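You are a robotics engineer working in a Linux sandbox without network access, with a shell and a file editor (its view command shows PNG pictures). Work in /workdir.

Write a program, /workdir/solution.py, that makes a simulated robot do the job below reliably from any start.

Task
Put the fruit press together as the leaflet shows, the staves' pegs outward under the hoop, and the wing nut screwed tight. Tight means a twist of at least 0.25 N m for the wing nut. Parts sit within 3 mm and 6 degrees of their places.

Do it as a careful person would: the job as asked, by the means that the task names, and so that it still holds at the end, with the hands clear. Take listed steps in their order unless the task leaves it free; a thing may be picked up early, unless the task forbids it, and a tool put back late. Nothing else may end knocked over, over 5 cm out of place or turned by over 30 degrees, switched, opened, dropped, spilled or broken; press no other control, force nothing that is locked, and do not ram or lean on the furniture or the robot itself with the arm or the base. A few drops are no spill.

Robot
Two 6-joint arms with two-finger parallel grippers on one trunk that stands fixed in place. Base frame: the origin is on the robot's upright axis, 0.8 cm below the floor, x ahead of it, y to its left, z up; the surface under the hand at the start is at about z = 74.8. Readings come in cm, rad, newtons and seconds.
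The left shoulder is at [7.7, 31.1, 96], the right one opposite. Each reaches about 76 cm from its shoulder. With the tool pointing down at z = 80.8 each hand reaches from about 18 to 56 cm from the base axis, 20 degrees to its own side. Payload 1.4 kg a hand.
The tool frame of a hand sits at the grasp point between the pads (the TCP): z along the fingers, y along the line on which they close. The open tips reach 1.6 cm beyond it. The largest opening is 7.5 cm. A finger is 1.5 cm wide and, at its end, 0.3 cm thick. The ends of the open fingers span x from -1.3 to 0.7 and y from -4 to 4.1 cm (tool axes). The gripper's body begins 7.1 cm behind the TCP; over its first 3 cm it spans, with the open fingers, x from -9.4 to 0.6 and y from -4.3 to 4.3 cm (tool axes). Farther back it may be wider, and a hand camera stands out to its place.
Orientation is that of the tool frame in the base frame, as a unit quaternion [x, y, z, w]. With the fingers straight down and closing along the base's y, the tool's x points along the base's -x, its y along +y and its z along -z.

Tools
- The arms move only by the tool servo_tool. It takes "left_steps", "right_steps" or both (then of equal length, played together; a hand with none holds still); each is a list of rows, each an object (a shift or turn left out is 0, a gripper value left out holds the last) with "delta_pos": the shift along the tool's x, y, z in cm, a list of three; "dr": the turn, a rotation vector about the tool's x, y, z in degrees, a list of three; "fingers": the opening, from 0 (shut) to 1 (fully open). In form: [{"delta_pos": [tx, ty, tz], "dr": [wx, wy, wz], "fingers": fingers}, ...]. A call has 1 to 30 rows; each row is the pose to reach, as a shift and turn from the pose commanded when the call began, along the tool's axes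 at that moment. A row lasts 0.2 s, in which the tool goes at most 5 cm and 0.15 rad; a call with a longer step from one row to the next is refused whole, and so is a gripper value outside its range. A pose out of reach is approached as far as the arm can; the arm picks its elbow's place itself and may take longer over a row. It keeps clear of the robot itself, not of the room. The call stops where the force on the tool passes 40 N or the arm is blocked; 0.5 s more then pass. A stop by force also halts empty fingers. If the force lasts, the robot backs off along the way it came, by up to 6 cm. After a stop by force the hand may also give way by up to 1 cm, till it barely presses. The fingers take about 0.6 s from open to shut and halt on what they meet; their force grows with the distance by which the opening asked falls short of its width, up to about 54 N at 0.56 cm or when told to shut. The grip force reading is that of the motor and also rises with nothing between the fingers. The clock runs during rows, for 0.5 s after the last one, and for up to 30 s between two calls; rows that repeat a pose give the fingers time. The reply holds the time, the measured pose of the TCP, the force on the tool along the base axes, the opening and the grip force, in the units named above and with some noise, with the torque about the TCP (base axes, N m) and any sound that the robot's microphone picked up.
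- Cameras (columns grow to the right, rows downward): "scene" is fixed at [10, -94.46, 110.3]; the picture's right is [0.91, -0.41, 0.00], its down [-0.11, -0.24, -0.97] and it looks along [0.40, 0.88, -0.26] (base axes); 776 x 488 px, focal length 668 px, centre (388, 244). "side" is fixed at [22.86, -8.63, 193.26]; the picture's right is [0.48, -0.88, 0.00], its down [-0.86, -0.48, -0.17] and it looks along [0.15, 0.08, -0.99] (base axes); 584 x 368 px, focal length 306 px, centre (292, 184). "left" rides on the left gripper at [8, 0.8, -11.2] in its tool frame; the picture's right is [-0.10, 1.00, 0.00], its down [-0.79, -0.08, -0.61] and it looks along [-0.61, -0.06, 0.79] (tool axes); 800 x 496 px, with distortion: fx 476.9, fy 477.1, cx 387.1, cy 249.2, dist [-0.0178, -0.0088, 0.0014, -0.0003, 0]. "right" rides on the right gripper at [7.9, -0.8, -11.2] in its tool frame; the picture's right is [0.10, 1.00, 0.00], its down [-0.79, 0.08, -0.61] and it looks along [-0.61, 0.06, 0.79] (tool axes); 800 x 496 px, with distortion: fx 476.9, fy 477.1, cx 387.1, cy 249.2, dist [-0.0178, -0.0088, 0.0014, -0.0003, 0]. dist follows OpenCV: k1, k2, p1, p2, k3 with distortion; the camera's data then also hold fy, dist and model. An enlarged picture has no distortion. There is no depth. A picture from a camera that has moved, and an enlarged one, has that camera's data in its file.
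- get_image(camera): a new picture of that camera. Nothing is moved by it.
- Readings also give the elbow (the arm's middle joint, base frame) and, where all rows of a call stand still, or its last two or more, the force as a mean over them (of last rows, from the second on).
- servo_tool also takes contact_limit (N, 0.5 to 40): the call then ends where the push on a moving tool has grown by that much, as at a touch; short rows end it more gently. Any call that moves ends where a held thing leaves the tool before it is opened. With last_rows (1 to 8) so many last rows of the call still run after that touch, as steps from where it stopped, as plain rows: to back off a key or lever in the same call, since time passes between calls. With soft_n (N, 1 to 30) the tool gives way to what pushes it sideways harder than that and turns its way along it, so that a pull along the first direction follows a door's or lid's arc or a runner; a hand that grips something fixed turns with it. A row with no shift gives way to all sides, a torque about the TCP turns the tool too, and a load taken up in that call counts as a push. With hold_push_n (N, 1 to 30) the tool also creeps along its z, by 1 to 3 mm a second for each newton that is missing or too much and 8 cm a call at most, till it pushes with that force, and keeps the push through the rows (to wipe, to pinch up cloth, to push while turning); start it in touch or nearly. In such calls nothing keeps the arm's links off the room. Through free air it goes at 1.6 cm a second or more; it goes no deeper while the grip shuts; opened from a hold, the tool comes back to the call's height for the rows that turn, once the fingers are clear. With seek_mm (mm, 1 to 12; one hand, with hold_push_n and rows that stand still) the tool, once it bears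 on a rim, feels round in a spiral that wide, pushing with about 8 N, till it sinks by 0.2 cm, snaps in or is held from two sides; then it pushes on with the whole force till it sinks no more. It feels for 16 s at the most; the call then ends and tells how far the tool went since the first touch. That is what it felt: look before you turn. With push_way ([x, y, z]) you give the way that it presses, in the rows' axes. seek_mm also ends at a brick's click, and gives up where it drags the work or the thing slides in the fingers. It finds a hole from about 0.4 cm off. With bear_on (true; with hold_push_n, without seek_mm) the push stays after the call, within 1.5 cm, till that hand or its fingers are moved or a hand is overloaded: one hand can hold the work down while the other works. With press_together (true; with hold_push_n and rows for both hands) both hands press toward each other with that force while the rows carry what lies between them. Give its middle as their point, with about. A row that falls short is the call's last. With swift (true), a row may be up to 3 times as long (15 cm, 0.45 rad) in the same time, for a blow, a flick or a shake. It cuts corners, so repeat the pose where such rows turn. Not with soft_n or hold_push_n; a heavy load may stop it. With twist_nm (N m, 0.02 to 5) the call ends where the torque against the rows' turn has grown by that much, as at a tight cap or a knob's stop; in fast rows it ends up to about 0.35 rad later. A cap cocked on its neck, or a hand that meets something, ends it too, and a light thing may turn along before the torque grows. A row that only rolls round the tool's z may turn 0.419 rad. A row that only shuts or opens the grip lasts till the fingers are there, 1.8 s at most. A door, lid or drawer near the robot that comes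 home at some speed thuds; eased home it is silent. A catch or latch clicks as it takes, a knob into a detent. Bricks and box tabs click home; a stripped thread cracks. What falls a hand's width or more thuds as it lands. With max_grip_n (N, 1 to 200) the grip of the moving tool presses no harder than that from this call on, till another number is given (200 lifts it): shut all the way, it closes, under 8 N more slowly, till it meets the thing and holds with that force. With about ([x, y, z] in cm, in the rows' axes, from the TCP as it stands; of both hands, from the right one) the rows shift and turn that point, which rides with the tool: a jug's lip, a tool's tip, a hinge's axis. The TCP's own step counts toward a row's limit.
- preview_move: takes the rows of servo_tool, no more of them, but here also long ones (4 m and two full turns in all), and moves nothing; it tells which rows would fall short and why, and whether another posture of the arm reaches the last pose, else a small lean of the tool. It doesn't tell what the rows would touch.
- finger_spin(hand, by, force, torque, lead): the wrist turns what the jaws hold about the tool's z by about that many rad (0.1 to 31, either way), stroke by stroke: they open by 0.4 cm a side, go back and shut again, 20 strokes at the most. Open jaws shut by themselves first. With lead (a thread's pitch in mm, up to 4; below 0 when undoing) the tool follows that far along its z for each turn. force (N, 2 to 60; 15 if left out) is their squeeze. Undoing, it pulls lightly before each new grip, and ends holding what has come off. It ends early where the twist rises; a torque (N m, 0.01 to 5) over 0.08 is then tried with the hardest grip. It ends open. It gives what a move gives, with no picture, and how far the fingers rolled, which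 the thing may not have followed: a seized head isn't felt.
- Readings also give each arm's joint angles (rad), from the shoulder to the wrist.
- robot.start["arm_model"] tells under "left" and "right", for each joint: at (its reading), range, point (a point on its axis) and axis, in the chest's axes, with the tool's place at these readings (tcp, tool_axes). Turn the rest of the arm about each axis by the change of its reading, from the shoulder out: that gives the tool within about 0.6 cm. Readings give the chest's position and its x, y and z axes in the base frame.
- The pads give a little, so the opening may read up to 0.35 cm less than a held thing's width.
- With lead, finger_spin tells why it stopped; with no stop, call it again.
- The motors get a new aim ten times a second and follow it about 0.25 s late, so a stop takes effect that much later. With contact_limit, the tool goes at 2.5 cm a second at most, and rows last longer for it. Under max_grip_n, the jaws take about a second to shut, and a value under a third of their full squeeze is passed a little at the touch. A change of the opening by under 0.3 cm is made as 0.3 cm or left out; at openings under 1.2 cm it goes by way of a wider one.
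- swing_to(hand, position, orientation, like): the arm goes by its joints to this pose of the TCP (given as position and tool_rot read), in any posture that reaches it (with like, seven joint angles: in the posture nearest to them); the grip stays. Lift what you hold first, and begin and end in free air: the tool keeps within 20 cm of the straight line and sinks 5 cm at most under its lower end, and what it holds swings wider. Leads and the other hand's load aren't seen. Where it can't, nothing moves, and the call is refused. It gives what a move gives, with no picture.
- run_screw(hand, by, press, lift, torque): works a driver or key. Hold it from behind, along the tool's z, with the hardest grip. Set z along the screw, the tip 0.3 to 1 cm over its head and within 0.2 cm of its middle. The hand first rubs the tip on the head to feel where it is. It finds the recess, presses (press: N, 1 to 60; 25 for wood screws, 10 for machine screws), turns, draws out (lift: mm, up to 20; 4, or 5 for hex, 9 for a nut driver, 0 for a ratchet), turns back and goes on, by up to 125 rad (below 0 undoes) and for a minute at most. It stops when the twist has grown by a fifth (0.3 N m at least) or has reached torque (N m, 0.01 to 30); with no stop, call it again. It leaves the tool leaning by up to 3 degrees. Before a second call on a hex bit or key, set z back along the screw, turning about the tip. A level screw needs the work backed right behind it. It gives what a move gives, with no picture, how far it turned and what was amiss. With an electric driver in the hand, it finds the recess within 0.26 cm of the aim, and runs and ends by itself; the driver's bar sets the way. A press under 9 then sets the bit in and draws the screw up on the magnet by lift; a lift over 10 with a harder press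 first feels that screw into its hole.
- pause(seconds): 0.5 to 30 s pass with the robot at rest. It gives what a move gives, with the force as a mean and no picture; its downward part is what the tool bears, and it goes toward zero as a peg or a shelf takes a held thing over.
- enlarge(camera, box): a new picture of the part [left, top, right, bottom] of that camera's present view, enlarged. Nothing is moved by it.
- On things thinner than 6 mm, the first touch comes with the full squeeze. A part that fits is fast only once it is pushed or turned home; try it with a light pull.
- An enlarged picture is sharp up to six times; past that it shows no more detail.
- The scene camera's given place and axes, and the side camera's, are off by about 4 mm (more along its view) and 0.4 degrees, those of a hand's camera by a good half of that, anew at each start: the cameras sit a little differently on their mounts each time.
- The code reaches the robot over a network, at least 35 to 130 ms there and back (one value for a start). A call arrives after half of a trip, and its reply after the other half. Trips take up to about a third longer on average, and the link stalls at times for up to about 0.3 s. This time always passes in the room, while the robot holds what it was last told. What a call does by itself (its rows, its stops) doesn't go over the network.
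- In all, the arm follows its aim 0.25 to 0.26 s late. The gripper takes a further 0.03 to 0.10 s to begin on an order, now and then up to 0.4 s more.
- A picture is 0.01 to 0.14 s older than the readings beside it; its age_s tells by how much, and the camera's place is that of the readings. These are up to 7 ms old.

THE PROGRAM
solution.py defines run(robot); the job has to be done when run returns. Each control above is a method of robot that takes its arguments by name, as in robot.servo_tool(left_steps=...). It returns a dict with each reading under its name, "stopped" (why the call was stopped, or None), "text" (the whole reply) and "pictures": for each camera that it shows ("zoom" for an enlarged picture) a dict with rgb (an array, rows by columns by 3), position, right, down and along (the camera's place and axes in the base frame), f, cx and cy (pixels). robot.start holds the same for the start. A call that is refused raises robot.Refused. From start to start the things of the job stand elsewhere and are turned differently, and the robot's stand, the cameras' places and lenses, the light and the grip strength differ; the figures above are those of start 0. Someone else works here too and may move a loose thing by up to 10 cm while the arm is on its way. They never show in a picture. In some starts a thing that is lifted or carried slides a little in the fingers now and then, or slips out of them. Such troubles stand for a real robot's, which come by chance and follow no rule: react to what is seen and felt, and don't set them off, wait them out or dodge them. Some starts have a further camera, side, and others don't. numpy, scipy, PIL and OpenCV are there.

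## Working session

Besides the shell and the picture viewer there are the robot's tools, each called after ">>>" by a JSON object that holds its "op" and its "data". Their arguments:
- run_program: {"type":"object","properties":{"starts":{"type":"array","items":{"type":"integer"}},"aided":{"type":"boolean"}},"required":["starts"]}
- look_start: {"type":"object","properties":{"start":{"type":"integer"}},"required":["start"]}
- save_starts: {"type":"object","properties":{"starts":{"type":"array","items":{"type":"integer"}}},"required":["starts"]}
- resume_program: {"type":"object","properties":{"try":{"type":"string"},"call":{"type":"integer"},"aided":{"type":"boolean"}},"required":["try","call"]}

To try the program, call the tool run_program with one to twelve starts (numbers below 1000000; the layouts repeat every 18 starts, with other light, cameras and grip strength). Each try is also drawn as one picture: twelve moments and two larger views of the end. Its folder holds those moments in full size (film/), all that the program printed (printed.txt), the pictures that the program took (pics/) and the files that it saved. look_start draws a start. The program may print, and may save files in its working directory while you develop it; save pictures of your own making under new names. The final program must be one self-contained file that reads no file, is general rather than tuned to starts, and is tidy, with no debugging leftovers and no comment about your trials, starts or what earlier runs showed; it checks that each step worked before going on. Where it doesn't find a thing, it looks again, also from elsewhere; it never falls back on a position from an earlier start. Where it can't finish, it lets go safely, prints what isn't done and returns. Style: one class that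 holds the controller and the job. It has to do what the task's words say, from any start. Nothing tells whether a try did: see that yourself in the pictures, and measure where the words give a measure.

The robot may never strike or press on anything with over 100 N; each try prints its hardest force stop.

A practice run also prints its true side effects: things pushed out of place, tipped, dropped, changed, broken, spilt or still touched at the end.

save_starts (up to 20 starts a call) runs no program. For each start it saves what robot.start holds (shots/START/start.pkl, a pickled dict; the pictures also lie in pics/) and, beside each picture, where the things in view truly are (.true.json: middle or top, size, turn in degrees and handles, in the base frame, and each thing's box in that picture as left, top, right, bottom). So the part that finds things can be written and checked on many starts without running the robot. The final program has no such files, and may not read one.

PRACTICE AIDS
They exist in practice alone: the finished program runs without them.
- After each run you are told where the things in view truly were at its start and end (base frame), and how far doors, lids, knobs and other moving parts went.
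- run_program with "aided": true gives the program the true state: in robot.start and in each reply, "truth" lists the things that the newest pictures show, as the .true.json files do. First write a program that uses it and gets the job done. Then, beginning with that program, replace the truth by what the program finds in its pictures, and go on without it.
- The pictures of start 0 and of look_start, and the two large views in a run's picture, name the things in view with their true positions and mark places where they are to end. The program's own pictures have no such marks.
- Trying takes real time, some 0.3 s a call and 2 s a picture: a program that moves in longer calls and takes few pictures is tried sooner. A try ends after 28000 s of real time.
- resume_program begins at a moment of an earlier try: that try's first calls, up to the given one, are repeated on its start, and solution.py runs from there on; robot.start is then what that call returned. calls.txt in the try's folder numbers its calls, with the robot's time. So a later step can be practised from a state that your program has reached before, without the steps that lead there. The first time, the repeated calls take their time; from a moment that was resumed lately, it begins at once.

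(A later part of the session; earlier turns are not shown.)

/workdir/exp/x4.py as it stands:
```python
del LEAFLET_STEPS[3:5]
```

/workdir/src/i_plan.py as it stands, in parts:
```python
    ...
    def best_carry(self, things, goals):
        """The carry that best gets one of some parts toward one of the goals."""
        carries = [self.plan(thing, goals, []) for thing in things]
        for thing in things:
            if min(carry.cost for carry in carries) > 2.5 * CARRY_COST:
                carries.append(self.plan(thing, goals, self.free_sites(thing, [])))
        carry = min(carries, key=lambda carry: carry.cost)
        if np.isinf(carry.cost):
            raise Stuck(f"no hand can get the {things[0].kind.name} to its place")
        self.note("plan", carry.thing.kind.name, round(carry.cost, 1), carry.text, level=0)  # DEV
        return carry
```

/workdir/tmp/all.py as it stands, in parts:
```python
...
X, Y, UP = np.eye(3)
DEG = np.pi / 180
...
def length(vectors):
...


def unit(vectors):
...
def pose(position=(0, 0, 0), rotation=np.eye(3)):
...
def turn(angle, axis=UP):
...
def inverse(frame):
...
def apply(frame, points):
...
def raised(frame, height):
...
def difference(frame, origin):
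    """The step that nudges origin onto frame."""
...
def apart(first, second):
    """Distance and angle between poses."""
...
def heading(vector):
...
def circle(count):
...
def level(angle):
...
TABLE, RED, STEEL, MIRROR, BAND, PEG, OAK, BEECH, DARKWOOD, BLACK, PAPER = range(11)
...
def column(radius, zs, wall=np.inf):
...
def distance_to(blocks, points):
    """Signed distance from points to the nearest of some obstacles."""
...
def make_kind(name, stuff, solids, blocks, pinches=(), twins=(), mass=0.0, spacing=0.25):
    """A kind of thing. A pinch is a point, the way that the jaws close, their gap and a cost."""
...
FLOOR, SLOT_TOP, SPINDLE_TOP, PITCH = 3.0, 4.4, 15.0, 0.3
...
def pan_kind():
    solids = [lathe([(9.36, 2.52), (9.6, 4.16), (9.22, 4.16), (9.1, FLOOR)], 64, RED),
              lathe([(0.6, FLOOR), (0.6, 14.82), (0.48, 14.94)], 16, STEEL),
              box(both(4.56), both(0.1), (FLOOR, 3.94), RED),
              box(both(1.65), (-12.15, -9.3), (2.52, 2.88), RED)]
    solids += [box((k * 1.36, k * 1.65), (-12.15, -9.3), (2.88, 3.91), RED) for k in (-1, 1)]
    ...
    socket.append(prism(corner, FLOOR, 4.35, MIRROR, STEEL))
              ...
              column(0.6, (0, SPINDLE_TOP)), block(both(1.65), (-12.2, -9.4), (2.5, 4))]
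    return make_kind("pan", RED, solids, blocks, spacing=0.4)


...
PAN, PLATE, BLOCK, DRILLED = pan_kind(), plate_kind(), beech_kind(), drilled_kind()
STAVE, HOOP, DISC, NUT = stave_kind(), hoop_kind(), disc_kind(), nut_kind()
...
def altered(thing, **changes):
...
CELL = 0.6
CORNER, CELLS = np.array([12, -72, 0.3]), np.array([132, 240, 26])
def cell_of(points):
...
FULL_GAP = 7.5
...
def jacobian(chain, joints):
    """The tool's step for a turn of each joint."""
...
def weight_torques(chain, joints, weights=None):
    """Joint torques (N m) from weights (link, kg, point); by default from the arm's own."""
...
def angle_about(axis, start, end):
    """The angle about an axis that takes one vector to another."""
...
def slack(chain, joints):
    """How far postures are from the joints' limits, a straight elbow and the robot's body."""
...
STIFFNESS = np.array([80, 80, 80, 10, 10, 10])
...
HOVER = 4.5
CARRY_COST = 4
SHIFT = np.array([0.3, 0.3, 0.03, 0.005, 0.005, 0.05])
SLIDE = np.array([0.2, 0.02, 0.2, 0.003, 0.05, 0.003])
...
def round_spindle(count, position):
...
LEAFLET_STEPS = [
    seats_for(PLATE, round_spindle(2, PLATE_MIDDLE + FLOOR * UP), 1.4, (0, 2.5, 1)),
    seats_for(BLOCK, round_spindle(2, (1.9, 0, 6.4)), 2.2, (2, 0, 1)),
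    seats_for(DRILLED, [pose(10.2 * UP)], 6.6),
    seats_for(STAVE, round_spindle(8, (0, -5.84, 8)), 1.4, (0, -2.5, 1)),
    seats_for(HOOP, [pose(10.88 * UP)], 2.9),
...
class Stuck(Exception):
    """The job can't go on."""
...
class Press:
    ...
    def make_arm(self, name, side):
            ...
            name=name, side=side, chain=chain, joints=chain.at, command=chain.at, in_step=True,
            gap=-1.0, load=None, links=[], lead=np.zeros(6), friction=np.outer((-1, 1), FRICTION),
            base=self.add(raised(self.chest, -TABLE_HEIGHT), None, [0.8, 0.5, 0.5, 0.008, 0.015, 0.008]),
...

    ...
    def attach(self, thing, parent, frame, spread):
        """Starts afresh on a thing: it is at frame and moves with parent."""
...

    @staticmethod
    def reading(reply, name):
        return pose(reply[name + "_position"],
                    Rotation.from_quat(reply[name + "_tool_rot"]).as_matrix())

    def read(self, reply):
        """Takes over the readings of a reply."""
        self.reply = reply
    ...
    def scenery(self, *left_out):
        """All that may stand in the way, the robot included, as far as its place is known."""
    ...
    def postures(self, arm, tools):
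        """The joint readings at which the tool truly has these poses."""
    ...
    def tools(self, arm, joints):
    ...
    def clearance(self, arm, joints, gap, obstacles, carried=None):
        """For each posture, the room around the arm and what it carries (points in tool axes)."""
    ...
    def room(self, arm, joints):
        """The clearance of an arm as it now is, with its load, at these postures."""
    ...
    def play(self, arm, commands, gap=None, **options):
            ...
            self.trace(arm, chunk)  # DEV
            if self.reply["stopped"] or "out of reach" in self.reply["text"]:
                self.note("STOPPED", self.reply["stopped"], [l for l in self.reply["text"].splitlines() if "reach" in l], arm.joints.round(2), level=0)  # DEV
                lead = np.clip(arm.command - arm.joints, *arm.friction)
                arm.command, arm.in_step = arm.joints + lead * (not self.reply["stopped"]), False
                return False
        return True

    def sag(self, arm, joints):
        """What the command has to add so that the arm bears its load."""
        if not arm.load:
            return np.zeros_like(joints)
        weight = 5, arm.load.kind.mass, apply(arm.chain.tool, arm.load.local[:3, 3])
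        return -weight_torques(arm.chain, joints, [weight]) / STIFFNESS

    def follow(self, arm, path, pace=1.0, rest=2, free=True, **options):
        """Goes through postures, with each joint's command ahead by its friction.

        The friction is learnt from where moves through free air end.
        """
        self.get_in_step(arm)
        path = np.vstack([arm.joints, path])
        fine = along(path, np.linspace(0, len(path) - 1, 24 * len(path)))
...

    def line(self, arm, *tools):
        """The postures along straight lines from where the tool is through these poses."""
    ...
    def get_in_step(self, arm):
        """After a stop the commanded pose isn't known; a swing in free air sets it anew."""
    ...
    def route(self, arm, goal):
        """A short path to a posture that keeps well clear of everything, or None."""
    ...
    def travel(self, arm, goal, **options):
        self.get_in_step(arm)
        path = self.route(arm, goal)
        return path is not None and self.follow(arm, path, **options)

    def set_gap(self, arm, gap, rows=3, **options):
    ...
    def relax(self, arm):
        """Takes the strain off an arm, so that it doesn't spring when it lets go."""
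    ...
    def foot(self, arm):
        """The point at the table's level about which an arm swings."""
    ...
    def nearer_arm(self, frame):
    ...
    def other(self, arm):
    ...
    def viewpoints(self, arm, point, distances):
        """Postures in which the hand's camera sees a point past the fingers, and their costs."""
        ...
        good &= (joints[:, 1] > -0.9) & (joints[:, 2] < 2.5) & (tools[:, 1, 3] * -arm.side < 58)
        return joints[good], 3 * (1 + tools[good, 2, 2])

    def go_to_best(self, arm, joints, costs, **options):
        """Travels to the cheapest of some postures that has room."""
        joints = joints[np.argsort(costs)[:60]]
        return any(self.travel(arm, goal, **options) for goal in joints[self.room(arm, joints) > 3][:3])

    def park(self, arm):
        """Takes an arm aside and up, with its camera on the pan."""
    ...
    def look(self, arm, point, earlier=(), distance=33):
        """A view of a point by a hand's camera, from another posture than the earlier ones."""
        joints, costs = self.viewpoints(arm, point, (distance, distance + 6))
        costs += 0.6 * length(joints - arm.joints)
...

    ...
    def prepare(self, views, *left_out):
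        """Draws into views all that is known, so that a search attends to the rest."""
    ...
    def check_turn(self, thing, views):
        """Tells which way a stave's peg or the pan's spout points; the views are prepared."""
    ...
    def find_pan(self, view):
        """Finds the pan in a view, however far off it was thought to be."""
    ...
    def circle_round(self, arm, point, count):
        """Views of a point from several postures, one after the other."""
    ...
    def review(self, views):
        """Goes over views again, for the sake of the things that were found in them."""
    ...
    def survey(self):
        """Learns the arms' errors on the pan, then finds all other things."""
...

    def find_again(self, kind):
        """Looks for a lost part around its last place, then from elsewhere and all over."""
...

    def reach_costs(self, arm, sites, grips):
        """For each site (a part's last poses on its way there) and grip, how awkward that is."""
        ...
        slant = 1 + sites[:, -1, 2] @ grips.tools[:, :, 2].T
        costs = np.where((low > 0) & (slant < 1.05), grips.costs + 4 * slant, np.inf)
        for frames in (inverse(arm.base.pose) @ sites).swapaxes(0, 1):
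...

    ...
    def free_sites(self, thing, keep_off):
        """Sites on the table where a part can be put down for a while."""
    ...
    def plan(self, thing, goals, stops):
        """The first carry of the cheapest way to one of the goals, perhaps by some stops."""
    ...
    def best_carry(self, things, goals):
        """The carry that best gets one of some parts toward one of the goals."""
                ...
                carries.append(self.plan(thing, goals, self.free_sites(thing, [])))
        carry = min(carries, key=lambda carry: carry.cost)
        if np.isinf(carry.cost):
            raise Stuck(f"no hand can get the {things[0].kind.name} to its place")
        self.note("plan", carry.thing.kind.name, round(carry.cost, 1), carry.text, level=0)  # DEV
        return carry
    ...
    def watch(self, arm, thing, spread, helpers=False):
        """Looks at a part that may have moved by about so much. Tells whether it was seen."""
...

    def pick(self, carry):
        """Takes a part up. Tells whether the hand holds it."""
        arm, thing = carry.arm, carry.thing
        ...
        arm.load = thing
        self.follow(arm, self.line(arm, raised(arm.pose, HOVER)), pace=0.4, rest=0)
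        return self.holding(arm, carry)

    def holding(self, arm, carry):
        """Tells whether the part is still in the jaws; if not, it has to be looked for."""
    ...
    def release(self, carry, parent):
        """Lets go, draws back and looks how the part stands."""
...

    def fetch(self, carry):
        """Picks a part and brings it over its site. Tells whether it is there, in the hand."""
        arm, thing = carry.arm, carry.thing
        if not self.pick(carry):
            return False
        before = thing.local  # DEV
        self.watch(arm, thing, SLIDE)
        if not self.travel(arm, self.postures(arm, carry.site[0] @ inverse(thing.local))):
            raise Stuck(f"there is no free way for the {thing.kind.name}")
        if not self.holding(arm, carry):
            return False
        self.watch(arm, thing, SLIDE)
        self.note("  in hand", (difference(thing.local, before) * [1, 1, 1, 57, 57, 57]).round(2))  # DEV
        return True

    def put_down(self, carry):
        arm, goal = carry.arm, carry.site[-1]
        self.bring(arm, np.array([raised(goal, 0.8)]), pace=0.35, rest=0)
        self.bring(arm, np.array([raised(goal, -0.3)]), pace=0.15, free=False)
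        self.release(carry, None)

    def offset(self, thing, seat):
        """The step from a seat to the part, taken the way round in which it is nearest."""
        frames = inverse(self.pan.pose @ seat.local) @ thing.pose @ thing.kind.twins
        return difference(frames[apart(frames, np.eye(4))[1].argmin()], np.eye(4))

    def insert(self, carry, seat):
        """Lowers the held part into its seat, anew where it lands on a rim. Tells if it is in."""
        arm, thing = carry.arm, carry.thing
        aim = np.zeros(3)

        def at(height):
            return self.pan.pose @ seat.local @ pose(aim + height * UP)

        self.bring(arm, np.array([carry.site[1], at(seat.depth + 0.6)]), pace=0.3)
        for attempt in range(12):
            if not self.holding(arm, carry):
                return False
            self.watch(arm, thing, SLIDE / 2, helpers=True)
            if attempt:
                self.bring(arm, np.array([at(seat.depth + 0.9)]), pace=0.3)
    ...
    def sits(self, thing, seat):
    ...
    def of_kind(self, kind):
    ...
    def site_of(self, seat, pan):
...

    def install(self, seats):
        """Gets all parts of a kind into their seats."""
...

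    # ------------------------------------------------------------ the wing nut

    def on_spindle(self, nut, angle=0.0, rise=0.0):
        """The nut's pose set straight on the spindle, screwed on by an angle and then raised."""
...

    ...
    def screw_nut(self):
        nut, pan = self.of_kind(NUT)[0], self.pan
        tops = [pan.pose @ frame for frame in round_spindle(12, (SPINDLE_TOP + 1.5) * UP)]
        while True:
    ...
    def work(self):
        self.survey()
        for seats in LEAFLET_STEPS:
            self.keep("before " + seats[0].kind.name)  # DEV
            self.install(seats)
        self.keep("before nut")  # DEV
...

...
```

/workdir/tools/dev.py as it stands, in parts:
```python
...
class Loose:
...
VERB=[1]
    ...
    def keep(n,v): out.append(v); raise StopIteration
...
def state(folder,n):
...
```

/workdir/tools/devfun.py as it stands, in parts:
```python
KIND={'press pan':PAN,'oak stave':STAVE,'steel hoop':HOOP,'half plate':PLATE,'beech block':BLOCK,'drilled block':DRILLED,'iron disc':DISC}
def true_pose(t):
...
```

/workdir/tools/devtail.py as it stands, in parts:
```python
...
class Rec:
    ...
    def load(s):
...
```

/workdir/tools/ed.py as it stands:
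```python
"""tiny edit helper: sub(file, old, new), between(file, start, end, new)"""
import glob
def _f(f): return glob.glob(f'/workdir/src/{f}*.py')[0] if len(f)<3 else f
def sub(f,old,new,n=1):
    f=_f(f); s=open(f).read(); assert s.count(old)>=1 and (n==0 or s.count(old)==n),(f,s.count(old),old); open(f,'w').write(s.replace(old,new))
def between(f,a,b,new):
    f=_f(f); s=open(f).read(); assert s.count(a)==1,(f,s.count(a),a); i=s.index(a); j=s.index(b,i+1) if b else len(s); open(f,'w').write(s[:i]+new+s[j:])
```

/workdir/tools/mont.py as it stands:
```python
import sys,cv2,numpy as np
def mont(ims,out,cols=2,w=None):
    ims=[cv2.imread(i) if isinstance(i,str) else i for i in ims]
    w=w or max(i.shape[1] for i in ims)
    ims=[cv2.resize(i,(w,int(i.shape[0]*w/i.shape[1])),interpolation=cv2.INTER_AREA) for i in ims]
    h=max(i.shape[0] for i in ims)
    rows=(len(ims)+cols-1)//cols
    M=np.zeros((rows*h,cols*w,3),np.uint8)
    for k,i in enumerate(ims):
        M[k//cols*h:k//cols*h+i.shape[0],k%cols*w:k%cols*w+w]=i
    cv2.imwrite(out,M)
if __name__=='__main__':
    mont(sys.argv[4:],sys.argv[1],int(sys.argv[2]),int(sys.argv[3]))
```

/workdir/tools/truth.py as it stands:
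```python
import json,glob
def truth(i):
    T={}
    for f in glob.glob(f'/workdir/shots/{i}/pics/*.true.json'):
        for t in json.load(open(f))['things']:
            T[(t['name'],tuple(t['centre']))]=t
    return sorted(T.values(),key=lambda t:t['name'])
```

View /workdir/tmp/b.jpg

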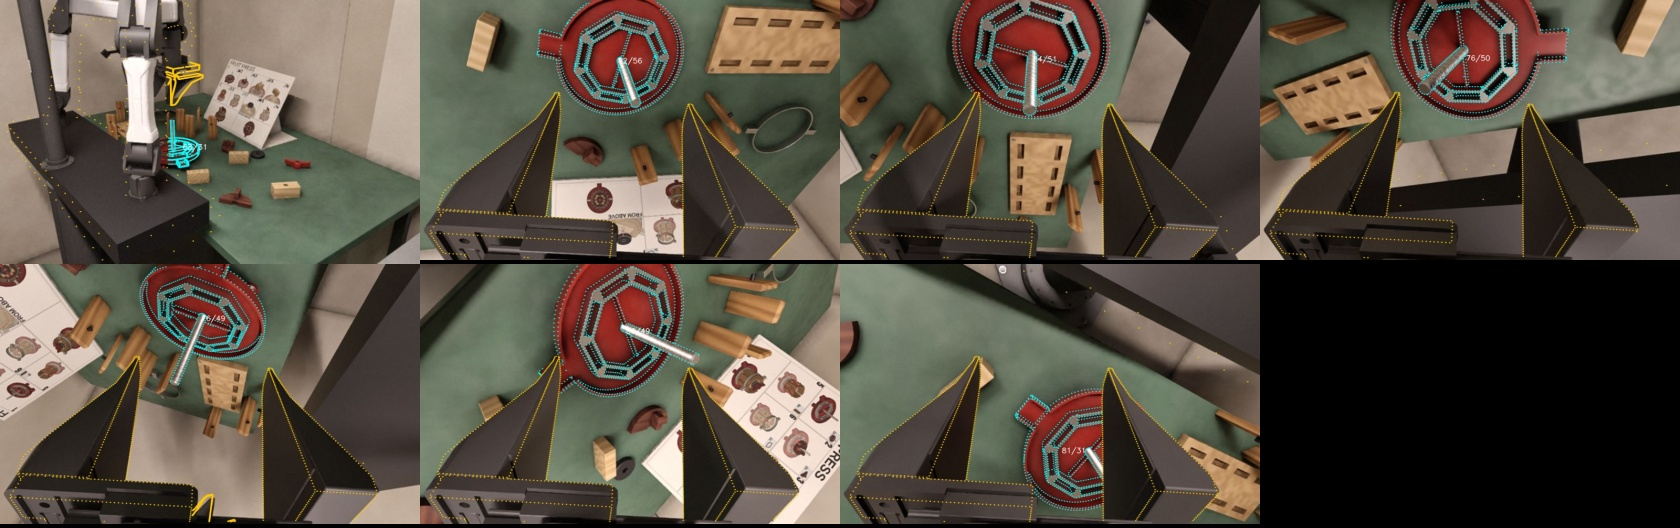

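```bash
cd /workdir && cat > tmp/e.py <<'E'
from ed import *
sub('c','''    return make_kind("pan", RED, solids, blocks, spacing=0.4)''','''    pinches = [(5.5 * UP, level(angle), 1.2, 0) for angle in circle(24)[:12]]
    return make_kind("pan", RED, solids, blocks, pinches, spacing=0.4)''')
sub('f','load=None, links=[], lead=np.zeros(6),','load=None, links=[], force=np.zeros(3),')
between('g','            if self.reply["stopped"] or "out of reach"','    def follow(','''            if self.reply["stopped"] or "out of reach" in self.reply["text"]:
                self.note("STOPPED", self.reply["stopped"], [l for l in self.reply["text"].splitlines() if "reach" in l], arm.joints.round(2), level=0)  # DEV
                lead = np.clip(arm.command - arm.joints, *arm.friction)
                arm.in_step = "now the measured" in self.reply["text"]
                arm.command = arm.joints + lead * (not self.reply["stopped"])
                return False
        return True

    def sag(self, arm, joints):
        """What the command has to add so that the arm bears its load and exerts its force."""
        torques = np.zeros_like(joints) + 0.01 * arm.force @ jacobian(arm.chain, arm.joints)[:3]
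        if arm.load:
            weight = 5, arm.load.kind.mass, apply(arm.chain.tool, arm.load.local[:3, 3])
            torques -= weight_torques(arm.chain, joints, [weight])
        return torques / STIFFNESS

''')
sub('g','''        self.get_in_step(arm)
        path = self.route(arm, goal)''','''        path = self.route(arm, goal)''')
sub('g','''        return any(self.travel(arm, goal, **options) for goal in joints[self.room(arm, joints) > 3][:3])''','''        return len(joints) and any(self.travel(arm, goal, **options)
                                   for goal in joints[self.room(arm, joints) > 3][:3])''')
sub('g','(distance, distance + 6))','(distance, distance + 6, distance + 12))')
sub('g','''        return joints[good], 3 * (1 + tools[good, 2, 2])''','''        return joints[good], 3 * (1 + tools[good, 2, 2]) + 0.04 * length(tools[good, :3, 3] - point)''')
sub('i','def reach_costs(self, arm, sites, grips):','def reach_costs(self, arm, sites, grips, most_slant=1.05):')
sub('i','(slant < 1.05)','(slant < most_slant)')
between('i','        carry = min(carries, key','        self.note("plan"','''        carry = min(carries, key=lambda carry: carry.cost)
        if np.isinf(carry.cost):
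            return None
''')
sub('j','''    def pick(self, carry):
        """Takes a part up. Tells whether the hand holds it."""''','''    def take(self, carry):
        """Takes hold of a part. Tells whether the hand has it."""''')
sub('j','''        self.follow(arm, self.line(arm, raised(arm.pose, HOVER)), pace=0.4, rest=0)
        return self.holding(arm, carry)
''','''        return True
''')
between('j','    def fetch(','    def put_down','''    def fetch(self, carry):
        """Picks a part up and brings it over its site. Tells whether it is there, in the hand."""
        arm, thing = carry.arm, carry.thing
        if not self.take(carry):
            return False
        before = thing.local  # DEV
        self.follow(arm, self.line(arm, raised(arm.pose, HOVER)), pace=0.4, rest=0)
        arrived = False
        for _ in range(4):
            if not self.holding(arm, carry):
                return False
            self.watch(arm, thing, SLIDE)
            self.note("  in hand", (difference(thing.local, before) * [1, 1, 1, 57, 57, 57]).round(2))  # DEV
            if arrived:
                return True
            arrived = self.travel(arm, self.postures(arm, carry.site[0] @ inverse(thing.local)))
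        raise Stuck(f"there is no free way for the {thing.kind.name}")

    def swivel(self, thing):
        """Turns a part that no hand can grip end-on to the arm, by a push with shut fingers."""
        arm, middle = self.nearer_arm(thing.pose), thing.pose[:3, 3] * (1, 1, 0)
        outline, away = apply(thing.pose, thing.kind.outline) - middle, unit(middle - self.foot(arm))
        axis = np.linalg.svd(outline * (1, 1, 0))[2][0]
        axis = axis * np.sign(axis @ away)
        half, angle = (outline @ axis).max(), np.clip(angle_about(UP, axis, away), -1.3, 1.3)
        angle = np.copysign(max(abs(angle), 0.6), angle)
        push, end = np.cross(UP, axis) * np.sign(angle), outline[outline @ axis > 0.6 * half]
        touch = middle + 0.78 * half * axis + ((end @ push).min() - 0.2) * push + 0.8 * end[:, 2].mean() * UP
        pivot = pose(middle - 0.4 * half * axis)
        turns = [pivot @ turn(part) @ inverse(pivot) for part in np.linspace(0, angle, 6)]
        tips = [touch - 1.8 * push] + [apply(move, touch) for move in turns]
        tips.append(tips[-1] - 1.5 * unit(tips[-1] - tips[-2]))
        tips = [tips[0] + 6 * UP - 2 * away, *tips, tips[-1] + 6 * UP - 2 * away]
        hands = [turn(heading(away) + swerve) @ turn(np.pi - slant, Y) @ turn(roll) @ pose(-1.5 * UP)
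                 for swerve in (-0.3, 0, 0.3) for slant in np.arange(0, 1.3, 0.2) for roll in circle(12)]
        paths = self.postures(arm, np.array([[pose(tip) @ hand for tip in tips] for hand in hands]))
        options = []
        for path in paths[slack(arm.chain, paths).min(1) > 0.04]:
            before, after = (self.clearance(arm, path, 0, [altered(thing, pose=move @ thing.pose)])
                             for move in (turns[0], turns[-1]))
            if min(before[:2].min(), self.clearance(arm, path, 0, self.scenery(thing, *self.arms)).min()) > 0.4:
                options.append((before[2] + after[-3], path))
        if not options:
            raise Stuck(f"no hand can get the {thing.kind.name} to its place")
        path = max(options, key=lambda option: option[0])[1]
        self.note("swivel", thing.kind.name, round(angle / DEG), len(options), level=0)  # DEV
        self.park(self.other(arm))
        expected = thing.pose
        if self.travel(arm, path[0], gap=FULL_GAP):
            thing.lost = not self.watch(arm, thing, SHIFT)
            if not thing.lost and apart(thing.pose, expected)[0] < 0.8:
                self.set_gap(arm, 0.1)
                self.follow(arm, path[1:], pace=0.2, free=False)
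                self.attach(thing, None, turns[-1] @ thing.pose, SHIFT)
                self.go_to_best(arm, *self.viewpoints(arm, middle, (33, 39)), gap=FULL_GAP)
                thing.lost = True

''')
between('k','    def install(self','    # ------------------------------------------------------------ the wing nut','''    def deliver(self, parts, goals):
        """Does the next carry of one of some parts. Gives it, if the part now hangs over a goal."""
        if self.find_lost():
            return None
        carry = self.best_carry(parts, goals)
        if not carry:
            self.swivel(parts[0])
        elif self.fetch(carry):
            if carry.goal is not None:
                return carry
            self.put_down(carry)
        return None

    def install(self, seats):
        """Gets all parts of a kind into their seats."""
        kind = seats[0].kind
        parts = self.of_kind(kind)
        for _ in range(12 + 5 * len(parts)):
            loose = [part for part in parts if not any(self.sits(part, seat) for seat in seats)]
            free = [seat for seat in seats if not any(self.sits(part, seat) for part in parts)]
            if not loose:
                return
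            astray = [part for part in loose if length((part.pose - self.pan.pose)[:2, 3]) < 10]
            carry = self.deliver(astray or loose, [self.site_of(seat, self.pan.pose) for seat in free])
            if carry and self.insert(carry, free[carry.goal]):
                self.release(carry, self.pan)
                self.note("  LEFT", kind.name, (self.offset(carry.thing, free[carry.goal]) * [1, 1, 1, 57, 57, 57]).round(2))  # DEV
            elif carry and carry.arm.load:
                break
        raise Stuck(f"a {kind.name} isn't in its place")

    # ------------------------------------------------------------ the pan

    def in_the_way(self, shift):
        """The things that the pan would come close to if it slid by shift."""
        shifts = np.linspace(0, 1, 8)[1:, None, None] * shift
        return [thing for thing in self.things[1:] if not thing.lost and distance_to(
            PAN.blocks, apply(inverse(self.pan.pose), apply(thing.pose, thing.kind.outline) - shifts)
        ).min() < (1.5 if thing.kind.mass else 0.5)]

    def best_shift(self):
        """By how much the pan should slide so that the arms reach all its seats well."""
        steps = np.arange(-14, 15, 2)
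        shifts = np.array([(x, y, 0) for x in steps[steps < 3] for y in steps], float)
        on_table = self.table[cell_of(self.pan.pose[:3, 3] + shifts)[:2]] > 11
        shifts = shifts[on_table | ~shifts.any(1)]
        pans = np.array([pose(shift) @ self.pan.pose for shift in shifts])
        costs = 6 * shifts.any(1) + 0.5 * length(shifts)
        tasks = [(seat.kind, [self.site_of(seat, np.eye(4))]) for step in LEAFLET_STEPS[:-1] for seat in step]
        for kind, sites in tasks + [(NUT, [site]) for site in self.nut_sites(np.eye(4))[:6]]:
            sites = (pans[:, None, None] @ sites @ kind.twins[:, None]).reshape(-1, 3, 4, 4)
            homes = [self.nearer_arm(part.pose) for part in self.of_kind(kind)]
            ways = [self.reach_costs(arm, sites, kind.grips, 0.07)[:, kind.grips.costs < 1]
                    + CARRY_COST * np.mean([home is not arm for home in homes]) * (kind is not NUT)
                    for arm in self.arms]
            costs += np.minimum(np.min(ways, 0).reshape(len(pans), -1).min(1), 25)
        for k, shift in enumerate(shifts):
            if shift.any():
                costs[k] += sum(CARRY_COST if thing.kind.mass else np.inf for thing in self.in_the_way(shift))
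        self.note("pan", self.pan.pose[:2, 3].round(), "shift", shifts[costs.argmin()], costs.min().round(), costs[~shifts.any(1)].round(), level=0)  # DEV
        return shifts[costs.argmin()]

    def drag(self, carry, place):
        """Slides the pan, held by its spindle, to a place; the hand bears some of its weight."""
        arm, pan, pull = carry.arm, self.pan, 9
        first = arm.pose
        goal = first[:3, 3] + (place - pan.pose[:3, 3]) * (1, 1, 0)
        for _ in range(20):
            way = (goal - arm.pose[:3, 3]) * (1, 1, 0)
            if length(way) < 0.8:
                break
            aim = goal - unit(way) * max(length(way) - 2, 0)
            arm.force = pull * unit(way) + 7 * UP
            if not self.follow(arm, self.line(arm, pose(aim, first[:3, :3])), pace=0.4, free=False):
                break
            self.note("  drag", round(pull, 1), (arm.pose[:3, 3] - aim).round(1), round(apart(arm.pose, first)[1] / DEG), self.reply[arm.name + "_contact_force"], arm.gap)  # DEV
            pull = np.clip(pull + 1.5 * (aim - arm.pose[:3, 3]) @ unit(way), 0, 28)
        arm.force = np.zeros(3)
        self.relax(arm)
        self.attach(pan, None, pose(pan.pose[:3, 3] * (1, 1, 0)) @ turn(heading(pan.pose[:, 0])),
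                    [0.6, 0.6, 0.03, 0.002, 0.002, 0.1])
        arm.load = None
        self.set_gap(arm, 4)
        self.follow(arm, self.line(arm, raised(arm.pose, 1) @ pose(-5 * UP)), pace=0.4)
        views = []
        for view in self.circle_round(arm, apply(pan.pose, UP * 4), 3):
            self.find_pan(view)
            views.append(view)
        self.prepare(views, pan)
        self.check_turn(pan, views)
        self.review(views)

    def draw_pan_near(self):
        """Where the pan is too far off for the work, clears a way and draws it nearer."""
        pan = self.pan
        place = pan.pose[:3, 3] + self.best_shift()
        for _ in range(25):
            shift = (place - pan.pose[:3, 3]) * (1, 1, 0)
            if length(shift) < 1.8:
                return
            way = np.array([pose(part * shift) @ pan.pose for part in (1 / 3, 2 / 3, 1)])
            blocking = [thing for thing in self.in_the_way(shift) if thing.kind.mass]
            carry = self.plan(pan, [way], [])
            if not blocking and np.isinf(carry.cost):
                blocking = sorted(self.things[3:], key=lambda thing: apart(thing.pose, way[-1])[0])
            if blocking:
                keep_off = [altered(pan, pose=frame, kind=altered(PAN, blocks=[column(15, (0, 9))]))
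                            for frame in way]
                carry = self.deliver(blocking[:1], self.free_sites(blocking[0], keep_off))
                if carry:
                    self.put_down(carry)
            elif not self.find_lost() and self.take(carry):
                self.note("drag", carry.text, level=0)  # DEV
                self.drag(carry, place)
        raise Stuck("the pan can't be drawn within reach")

''')
sub('k','''    def on_spindle(''','''    @staticmethod
    def nut_sites(pan):
        """The nut over the spindle, turned on by a first stroke, and just set on."""
        tops = [pan @ frame for frame in round_spindle(12, (SPINDLE_TOP + 1.5) * UP)]
        return [np.array([raised(top, 2), top @ turn(-0.6), top]) for top in tops]

    def on_spindle(''')
between('k','        tops = [pan.pose @ frame','        arm, goal = carry.arm','''        carry = None
        while not carry:
            carry = self.deliver([nut], [site @ [np.eye(4), turn(-1.6), np.eye(4)] for site in self.nut_sites(pan.pose)])
''')
sub('k','''        self.survey()
''','''        self.survey()
        self.keep("surveyed")  # DEV
        self.draw_pan_near()
''')
sub('h','''    def find_again(self, kind):''','''    def find_lost(self):
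        """Finds the parts whose places aren't known. Tells whether there were any."""
        lost = [thing for thing in self.things if thing.lost and len(thing.kind.grips.gaps)]
        for thing in lost[::-1]:
            if thing.lost:
                self.find_again(thing.kind)
        return bool(lost)

    def find_again(self, kind):''')
sub('i','grips.costs + 4 * slant, np.inf)','grips.costs + 4 * np.abs(slant - 0.36 * (grips is PAN.grips)), np.inf)')
E
./py tmp/e.py; cat > tmp/t.py <<'E'
from dev import *
VERB[0]=0
for L in range(18):
    P=state('013_start6',59); P.table[:]=30
    T=truth(L); z0=[t for t in T if t['name']=='press pan'][0]['centre'][2]-7.5
    for t in P.things: t.lost=t.kind is not NUT
    for t in T:
        b=[b for b in P.of_kind(KIND[t['name']]) if b.lost][0]; b.lost=False; P.attach(b,None,raised(true_pose(t),-z0),np.zeros(6))
    P.table[:]=(CORNER[0]+CELL*np.arange(CELLS[0])-(P.pan.pose[0,3]-22))[:,None]
    t0=time.time(); s=P.best_shift(); c=P.plan(P.pan,[np.array([pose(k*s/3)@P.pan.pose for k in (1,2,3)])],[])
    print('   ',L,[t.kind.name for t in P.in_the_way(s)],getattr(c,'text',None),round(time.time()-t0,1))
E
./py tmp/t.py
```

```text
pan [45. -1.] shift [-6.  2.  0.] 22.0 [42.]
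    0 [] [('r', [45.0, -1.0], 50, 1.2), ('r', [39.0, 1.0], 50, 1.2)] 1.9
pan [54. -8.] shift [-10.   4.   0.] 45.0 [273.]
    1 ['stave', 'stave'] [('r', [54.0, -8.0], 50, 1.2), ('r', [44.0, -4.0], 50, 1.2)] 1.5
pan [ 46. -11.] shift [-6.  2.  0.] 33.0 [56.]
    2 ['stave'] [('r', [46.0, -11.0], 50, 1.2), ('r', [40.0, -9.0], 50, 1.2)] 2.1
pan [49.  5.] shift [-8.  0.  0.] 26.0 [128.]
    3 [] [('l', [49.0, 5.0], 50, 1.2), ('l', [41.0, 5.0], 50, 1.2)] 1.8
pan [41. -5.] shift [0. 0. 0.] 22.0 [22.]
    4 [] [('r', [41.0, -5.0], 50, 1.2), ('r', [41.0, -5.0], 50, 1.2)] 2.2
pan [48. -8.] shift [-6.  2.  0.] 30.0 [100.]
    5 [] [('r', [48.0, -8.0], 50, 1.2), ('r', [42.0, -6.0], 50, 1.2)] 2.0
pan [35. -0.] shift [0. 0. 0.] 10.0 [10.]
    6 [] [('l', [35.0, -0.0], 50, 1.2), ('l', [35.0, -0.0], 50, 1.2)] 2.7
pan [43. -6.] shift [0. 0. 0.] 24.0 [24.]
    7 [] [('r', [43.0, -6.0], 50, 1.2), ('r', [43.0, -6.0], 50, 1.2)] 2.2
pan [48.  1.] shift [-4.  2.  0.] 25.0 [116.]
    8 [] [('l', [48.0, 1.0], 50, 1.2), ('l', [44.0, 3.0], 50, 1.2)] 1.8
pan [49. -7.] shift [-6. 10.  0.] 26.0 [101.]
    9 [] [('r', [49.0, -7.0], 50, 1.2), ('r', [43.0, 3.0], 50, 1.2)] 1.9
pan [34. -4.] shift [0. 0. 0.] 14.0 [14.]
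    10 [] [('r', [34.0, -4.0], 50, 1.2), ('r', [34.0, -4.0], 50, 1.2)] 2.7
pan [47. -7.] shift [-8.  4.  0.] 25.0 [73.]
    11 [] [('r', [47.0, -7.0], 50, 1.2), ('r', [39.0, -3.0], 50, 1.2)] 1.8
pan [39. -8.] shift [0. 0. 0.] 20.0 [20.]
    12 [] [('r', [39.0, -8.0], 50, 1.2), ('r', [39.0, -8.0], 50, 1.2)] 2.4
pan [51.  9.] shift [-10.  -4.   0.] 32.0 [151.]
    13 ['half plate', 'stave'] [('r', [51.0, 9.0], 50, 1.2), ('r', [41.0, 5.0], 50, 1.2)] 1.8
pan [41.  5.] shift [0. 0. 0.] 13.0 [13.]
    14 [] [('l', [41.0, 5.0], 50, 1.2), ('l', [41.0, 5.0], 50, 1.2)] 2.2
pan [55. -2.] shift [-10.   0.   0.] 57.0 [417.]
    15 [] [('r', [55.0, -2.0], 50, 1.2), ('r', [45.0, -2.0], 50, 1.2)] 1.5
pan [52. -6.] shift [-8. -2.  0.] 35.0 [250.]
    16 [] [('r', [52.0, -6.0], 50, 1.2), ('r', [44.0, -8.0], 50, 1.2)] 1.6
pan [50. 16.] shift [-4.  2.  0.] 29.0 [72.]
    17 [] [('l', [50.0, 16.0], 50, 1.2), ('l', [46.0, 18.0], 50, 1.2)] 1.8
```

```bash
cd /workdir && sed -i 's/carry.text, level=0)  # DEV\n        return carry/XX/' src/i_plan.py && sed -i 's/round(carry.cost, 1), carry.text, level=0)/round(carry.cost, 1), carry.text)/' src/i_plan.py && ./build exp/x4.py
```

```text
2093 lines
```

>>> {"op": "run_program", "data": {"starts": [19,24]}}

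```text
start 19: the program ran to its end; ended at 580 s after 295 calls; force stops 0; side effects: none; picture: runs/018_start19/film.png
truly, at the start (base frame, cm): press pan middle [52.9, -8.0, 81.0], turned -95.0 degrees; oak stave middle [44.1, 41.5, 78.5], turned -118.0 degrees; oak stave middle [35.9, 8.7, 78.5], turned 140.0 degrees; oak stave middle [51.2, 26.6, 78.5], turned -92.0 degrees; oak stave middle [36.6, -13.3, 78.5], turned 0.0 degrees; oak stave middle [52.4, 14.7, 78.5], turned -47.0 degrees; oak stave middle [41.2, 33.1, 78.5], turned -14.0 degrees; oak stave middle [49.1, 35.8, 78.5], turned 125.0 degrees; oak stave middle [37.8, -0.4, 78.5], turned -115.0 degrees; steel hoop middle [69.6, 18.5, 74.3], turned 71.0 degrees; half plate middle [42.2, -46.0, 75.3], turned -81.0 degrees; beech block middle [63.2, -60.7, 75.5], turned 25.0 degrees; half plate middle [56.5, -45.9, 75.3], turned -83.0 degrees; beech block middle [47.5, -36.1, 75.5], turned -115.0 degrees; drilled block middle [69.2, -46.7, 75.3], turned -82.0 degrees; iron disc middle [48.7, -27.0, 74.1], turned 97.0 degrees
truly, at the end (base frame, cm): press pan middle [47.0, -11.8, 81.0], turned -100.0 degrees; oak stave middle [44.1, 41.5, 78.5], turned -118.0 degrees; oak stave middle [35.9, 8.7, 78.5], turned 140.0 degrees; oak stave middle [51.2, 26.6, 78.5], turned -92.0 degrees; oak stave middle [45.8, -55.6, 78.5], turned 30.0 degrees; oak stave middle [52.4, 14.7, 78.5], turned -47.0 degrees; oak stave middle [41.2, 33.1, 78.5], turned -14.0 degrees; oak stave middle [49.1, 35.8, 78.5], turned 125.0 degrees; oak stave middle [37.8, -0.4, 78.5], turned -115.0 degrees; steel hoop middle [69.6, 18.5, 74.3], turned 71.0 degrees; half plate middle [45.8, -11.6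, 78.3], turned 80.0 degrees; beech block middle [63.2, -60.7, 75.5], turned 25.0 degrees; half plate middle [53.4, -42.3, 75.3], turned -9.0 degrees; beech block middle [47.5, -36.1, 75.5], turned -115.0 degrees; drilled block middle [69.2, -46.7, 75.3], turned -82.0 degrees; iron disc middle [48.7, -27.0, 74.1], turned 97.0 degrees
[104|60|61] pan [54. -8.] shift [-6. -4.  0.] 12.0 [131.]
[104|60|61] LOOK FOR stave [0. 0. 0.]
[152|74|69]   found [ 36.5 -13.2   4.8] [-0.    0.01  1.  ]
[195|98|74] drag [('r', [54.0, -8.0], 50, 1.2), ('r', [48.0, -12.0], 50, 1.2)]
[223|113|80] swivel half plate 57 66
[244|119|81] LOOK FOR half plate [ 43. -45.   0.]
[253|127|90]   found [ 44.3 -44.7   0.9] [0.   0.01 1.  ]
[253|127|90] swivel half plate 34 51
[272|133|91] LOOK FOR half plate [ 45. -44.   0.]
[281|141|100]   found [ 44.7 -43.3   0.9] [0.   0.01 1.  ]
[322|169|109] swivel half plate 66 25
[344|176|110] LOOK FOR half plate [ 58. -45.   0.]
[354|184|119]   found [ 58.2 -44.7   0.9] [0.   0.01 1.  ]
[354|184|119] swivel half plate 34 45
[373|190|120] LOOK FOR half plate [ 58. -44.   0.]
[384|199|129]   found [ 58.5 -43.2   0.9] [-0. -0.  1.]
[384|199|129] swivel half plate -34 31
[404|205|130] LOOK FOR half plate [ 58. -44.   0.]
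[416|214|139]   found [ 57.1 -43.7   0.9] [-0.  0.  1.]
[416|214|139] swivel half plate -34 30
[437|221|140] LOOK FOR half plate [ 56. -45.   0.]
[448|230|149]   found [ 56.  -44.3   0.9] [0. 0. 1.]
[448|230|149] swivel half plate 34 35
[467|236|150] LOOK FOR half plate [ 56. -43.   0.]
[478|245|159]   found [ 56.2 -42.6   0.9] [-0.  0.  1.]
[478|245|159] swivel half plate -34 36
[497|251|160] LOOK FOR half plate [ 56. -44.   0.]
[508|260|169]   found [ 55.3 -43.2   0.9] [-0.  0.  1.]
[508|260|169] swivel half plate -34 30
[526|266|170] LOOK FOR half plate [ 55. -44.   0.]
[534|274|179]   found [ 54.5 -43.6   0.9] [0.   0.01 1.  ]
[534|274|179] swivel half plate 34 36
[552|280|180] LOOK FOR half plate [ 55. -42.   0.]
[560|288|189]   found [ 54.5 -42.1   0.9] [ 0. -0.  1.]
[560|288|189] swivel half plate -34 44
[580|295|190] Traceback (most recent call last):
  File "solution.py", line 2065, in run
    try: (experiment if 'experiment' in globals() else Press.work)(P)
         ~~~~~~~~~~~~~~~~~~~~~~~~~~~~~~~~~~~~~~~~~~~~~~~~~~~~~~~~~^^^
  File "solution.py", line 2013, in work
    self.install(seats)
    ~~~~~~~~~~~~^^^^^^^
  File "solution.py", line 1855, in install
    raise Stuck(f"a {kind.name} isn't in its place")
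<run_path>.Stuck: a half plate isn't in its place

[580|295|190] END real 458 cpu 53

start 24: the program ran to its end; ended at 192 s after 91 calls; force stops 0; side effects: none; picture: runs/018_start24/film.png
truly, at the start (base frame, cm): press pan middle [35.0, -1.5, 81.8], turned -17.0 degrees; oak stave middle [24.1, 22.1, 79.3], turned 81.0 degrees; oak stave middle [38.3, 46.0, 79.3], turned -40.0 degrees; oak stave middle [57.5, 4.0, 79.3], turned -78.0 degrees; oak stave middle [27.3, 32.5, 79.3], turned -51.0 degrees; oak stave middle [53.6, 20.1, 79.3], turned 132.0 degrees; oak stave middle [52.1, 11.2, 79.3], turned 118.0 degrees; oak stave middle [60.0, 14.9, 79.3], turned 46.0 degrees; oak stave middle [45.8, 18.7, 79.3], turned -130.0 degrees; steel hoop middle [56.6, 37.8, 75.1], turned -99.0 degrees; half plate middle [56.1, -7.0, 76.2], turned 39.0 degrees; beech block middle [31.7, -19.3, 76.3], turned 59.0 degrees; half plate middle [33.5, -35.5, 76.2], turned -61.0 degrees; beech block middle [51.3, -17.9, 76.3], turned -130.0 degrees; drilled block middle [47.0, -42.5, 76.1], turned -33.0 degrees; iron disc middle [60.3, -18.8, 74.9], turned 169.0 degrees
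truly, at the end (base frame, cm): press pan middle [35.0, -1.5, 81.8], turned -17.0 degrees; oak stave middle [24.1, 22.1, 79.3], turned 81.0 degrees; oak stave middle [38.3, 46.0, 79.3], turned -40.0 degrees; oak stave middle [57.5, 4.0, 79.3], turned -78.0 degrees; oak stave middle [27.3, 32.5, 79.3], turned -51.0 degrees; oak stave middle [53.6, 20.1, 79.3], turned 132.0 degrees; oak stave middle [52.1, 11.2, 79.3], turned 118.0 degrees; oak stave middle [60.0, 14.9, 79.3], turned 46.0 degrees; oak stave middle [45.8, 18.7, 79.3], turned -130.0 degrees; steel hoop middle [56.6, 37.8, 75.1], turned -99.0 degrees; half plate middle [56.1, -7.0, 76.2], turned 39.0 degrees; beech block middle [31.7, -19.3, 76.3], turned 59.0 degrees; half plate middle [33.5, -35.5, 76.2], turned -61.0 degrees; beech block middle [51.3, -17.9, 76.3], turned -130.0 degrees; drilled block middle [47.0, -42.5, 76.1], turned -33.0 degrees; iron disc middle [60.3, -18.8, 74.9], turned 169.0 degrees
[101|58|61] pan [35. -0.] shift [0. 0. 0.] 5.0 [5.]
[101|58|61] LOOK FOR stave [0. 0. 0.]
[191|91|77] ~~~~~~~~~~~~^^^^^^^
  File "solution.py", line 1849, in install
    carry = self.deliver(astray or loose, [self.site_of(seat, self.pan.pose) for seat in free])
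  File "solution.py", line 1828, in deliver
    if self.find_lost():
       ~~~~~~~~~~~~~~^^
  File "solution.py", line 1502, in find_lost
    self.find_again(thing.kind)
    ~~~~~~~~~~~~~~~^^^^^^^^^^^^
  File "solution.py", line 1519, in find_again
    raise Stuck(f"a {kind.name} can't be found")
<run_path>.Stuck: a stave can't be found

[191|91|77] END real 163 cpu 32
```

```bash
cd /workdir && ls && wc -l src/* && cat build && cat res && cat py && cat lg && ls exp runs | head -80
```

```text
build
exp
lg
old
pics
py
res
runs
shots
solution.py
src
start0
tmp
tools
   116 src/a_head.py
    95 src/b_mesh.py
   154 src/c_parts.py
   353 src/d_vision.py
   261 src/e_arm.py
   198 src/f_state.py
   181 src/g_motion.py
   161 src/h_find.py
    96 src/i_plan.py
   195 src/j_hands.py
   205 src/k_job.py
     3 src/z_run.py
  2018 total
#!/usr/bin/env python3
"""build [final | exp/file.py]"""
import sys,glob
s=''.join(open(f).read() for f in sorted(glob.glob('/workdir/src/*.py')))
if sys.argv[1:]==['final']: s=''.join(l for l in s.splitlines(True) if not l.rstrip().endswith('# DEV'))
else: s+=open('/workdir/tools/devtail.py').read()+''.join(open(f).read() for f in sys.argv[1:])
compile(s,'solution.py','exec'); open('/workdir/solution.py','w').write(s); print(s.count('\n'),'lines')
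#!/bin/bash
# res folder n [exp]  |  res  (normal)
if [ -z "$1" ]; then : > /workdir/tmp/resume.txt; /workdir/build; else echo "RESUME $1 $2" > /workdir/tmp/resume.txt; /workdir/build ${3:-exp/r1.py}; fi
#!/bin/bash
export PYTHONPATH=$PYTHONPATH:/workdir/tools OMP_NUM_THREADS=1 OPENBLAS_NUM_THREADS=1
rm -f /workdir/tmp/a.jpg
exec python3 "$@"
#!/bin/bash
grep -v "follow \|route \|guess \|settle \|fingers \|watch \|gripped \|turn st\|CHECKPOINT over" /workdir/runs/$1/log.txt | cut -c1-${2:-170}
exp:
base.py
bodies.pkl
cams.pkl
collect_tones.py
e1.py
e2.py
e3.py
e4.py
e5.py
fit_arm.py
fit_grip.py
fit_parts.py
fit_tones.py
params.json
r1.py
r2.py
shapes0.py
t_detect.py
t_kp.py
x1.py
x2.py
x3.py
x4.py

runs:
002_start0
004_start0
004_start4
005_start10
005_start4
005_start9
006_start10
007_start10
008_start7
009_start9
010_start0
010_start10
011_start10
011_start6
012_start10
013_start10
013_start6
014_start10
015_start10
016_start10
017_start24
017_start28
018_start19
018_start24
```

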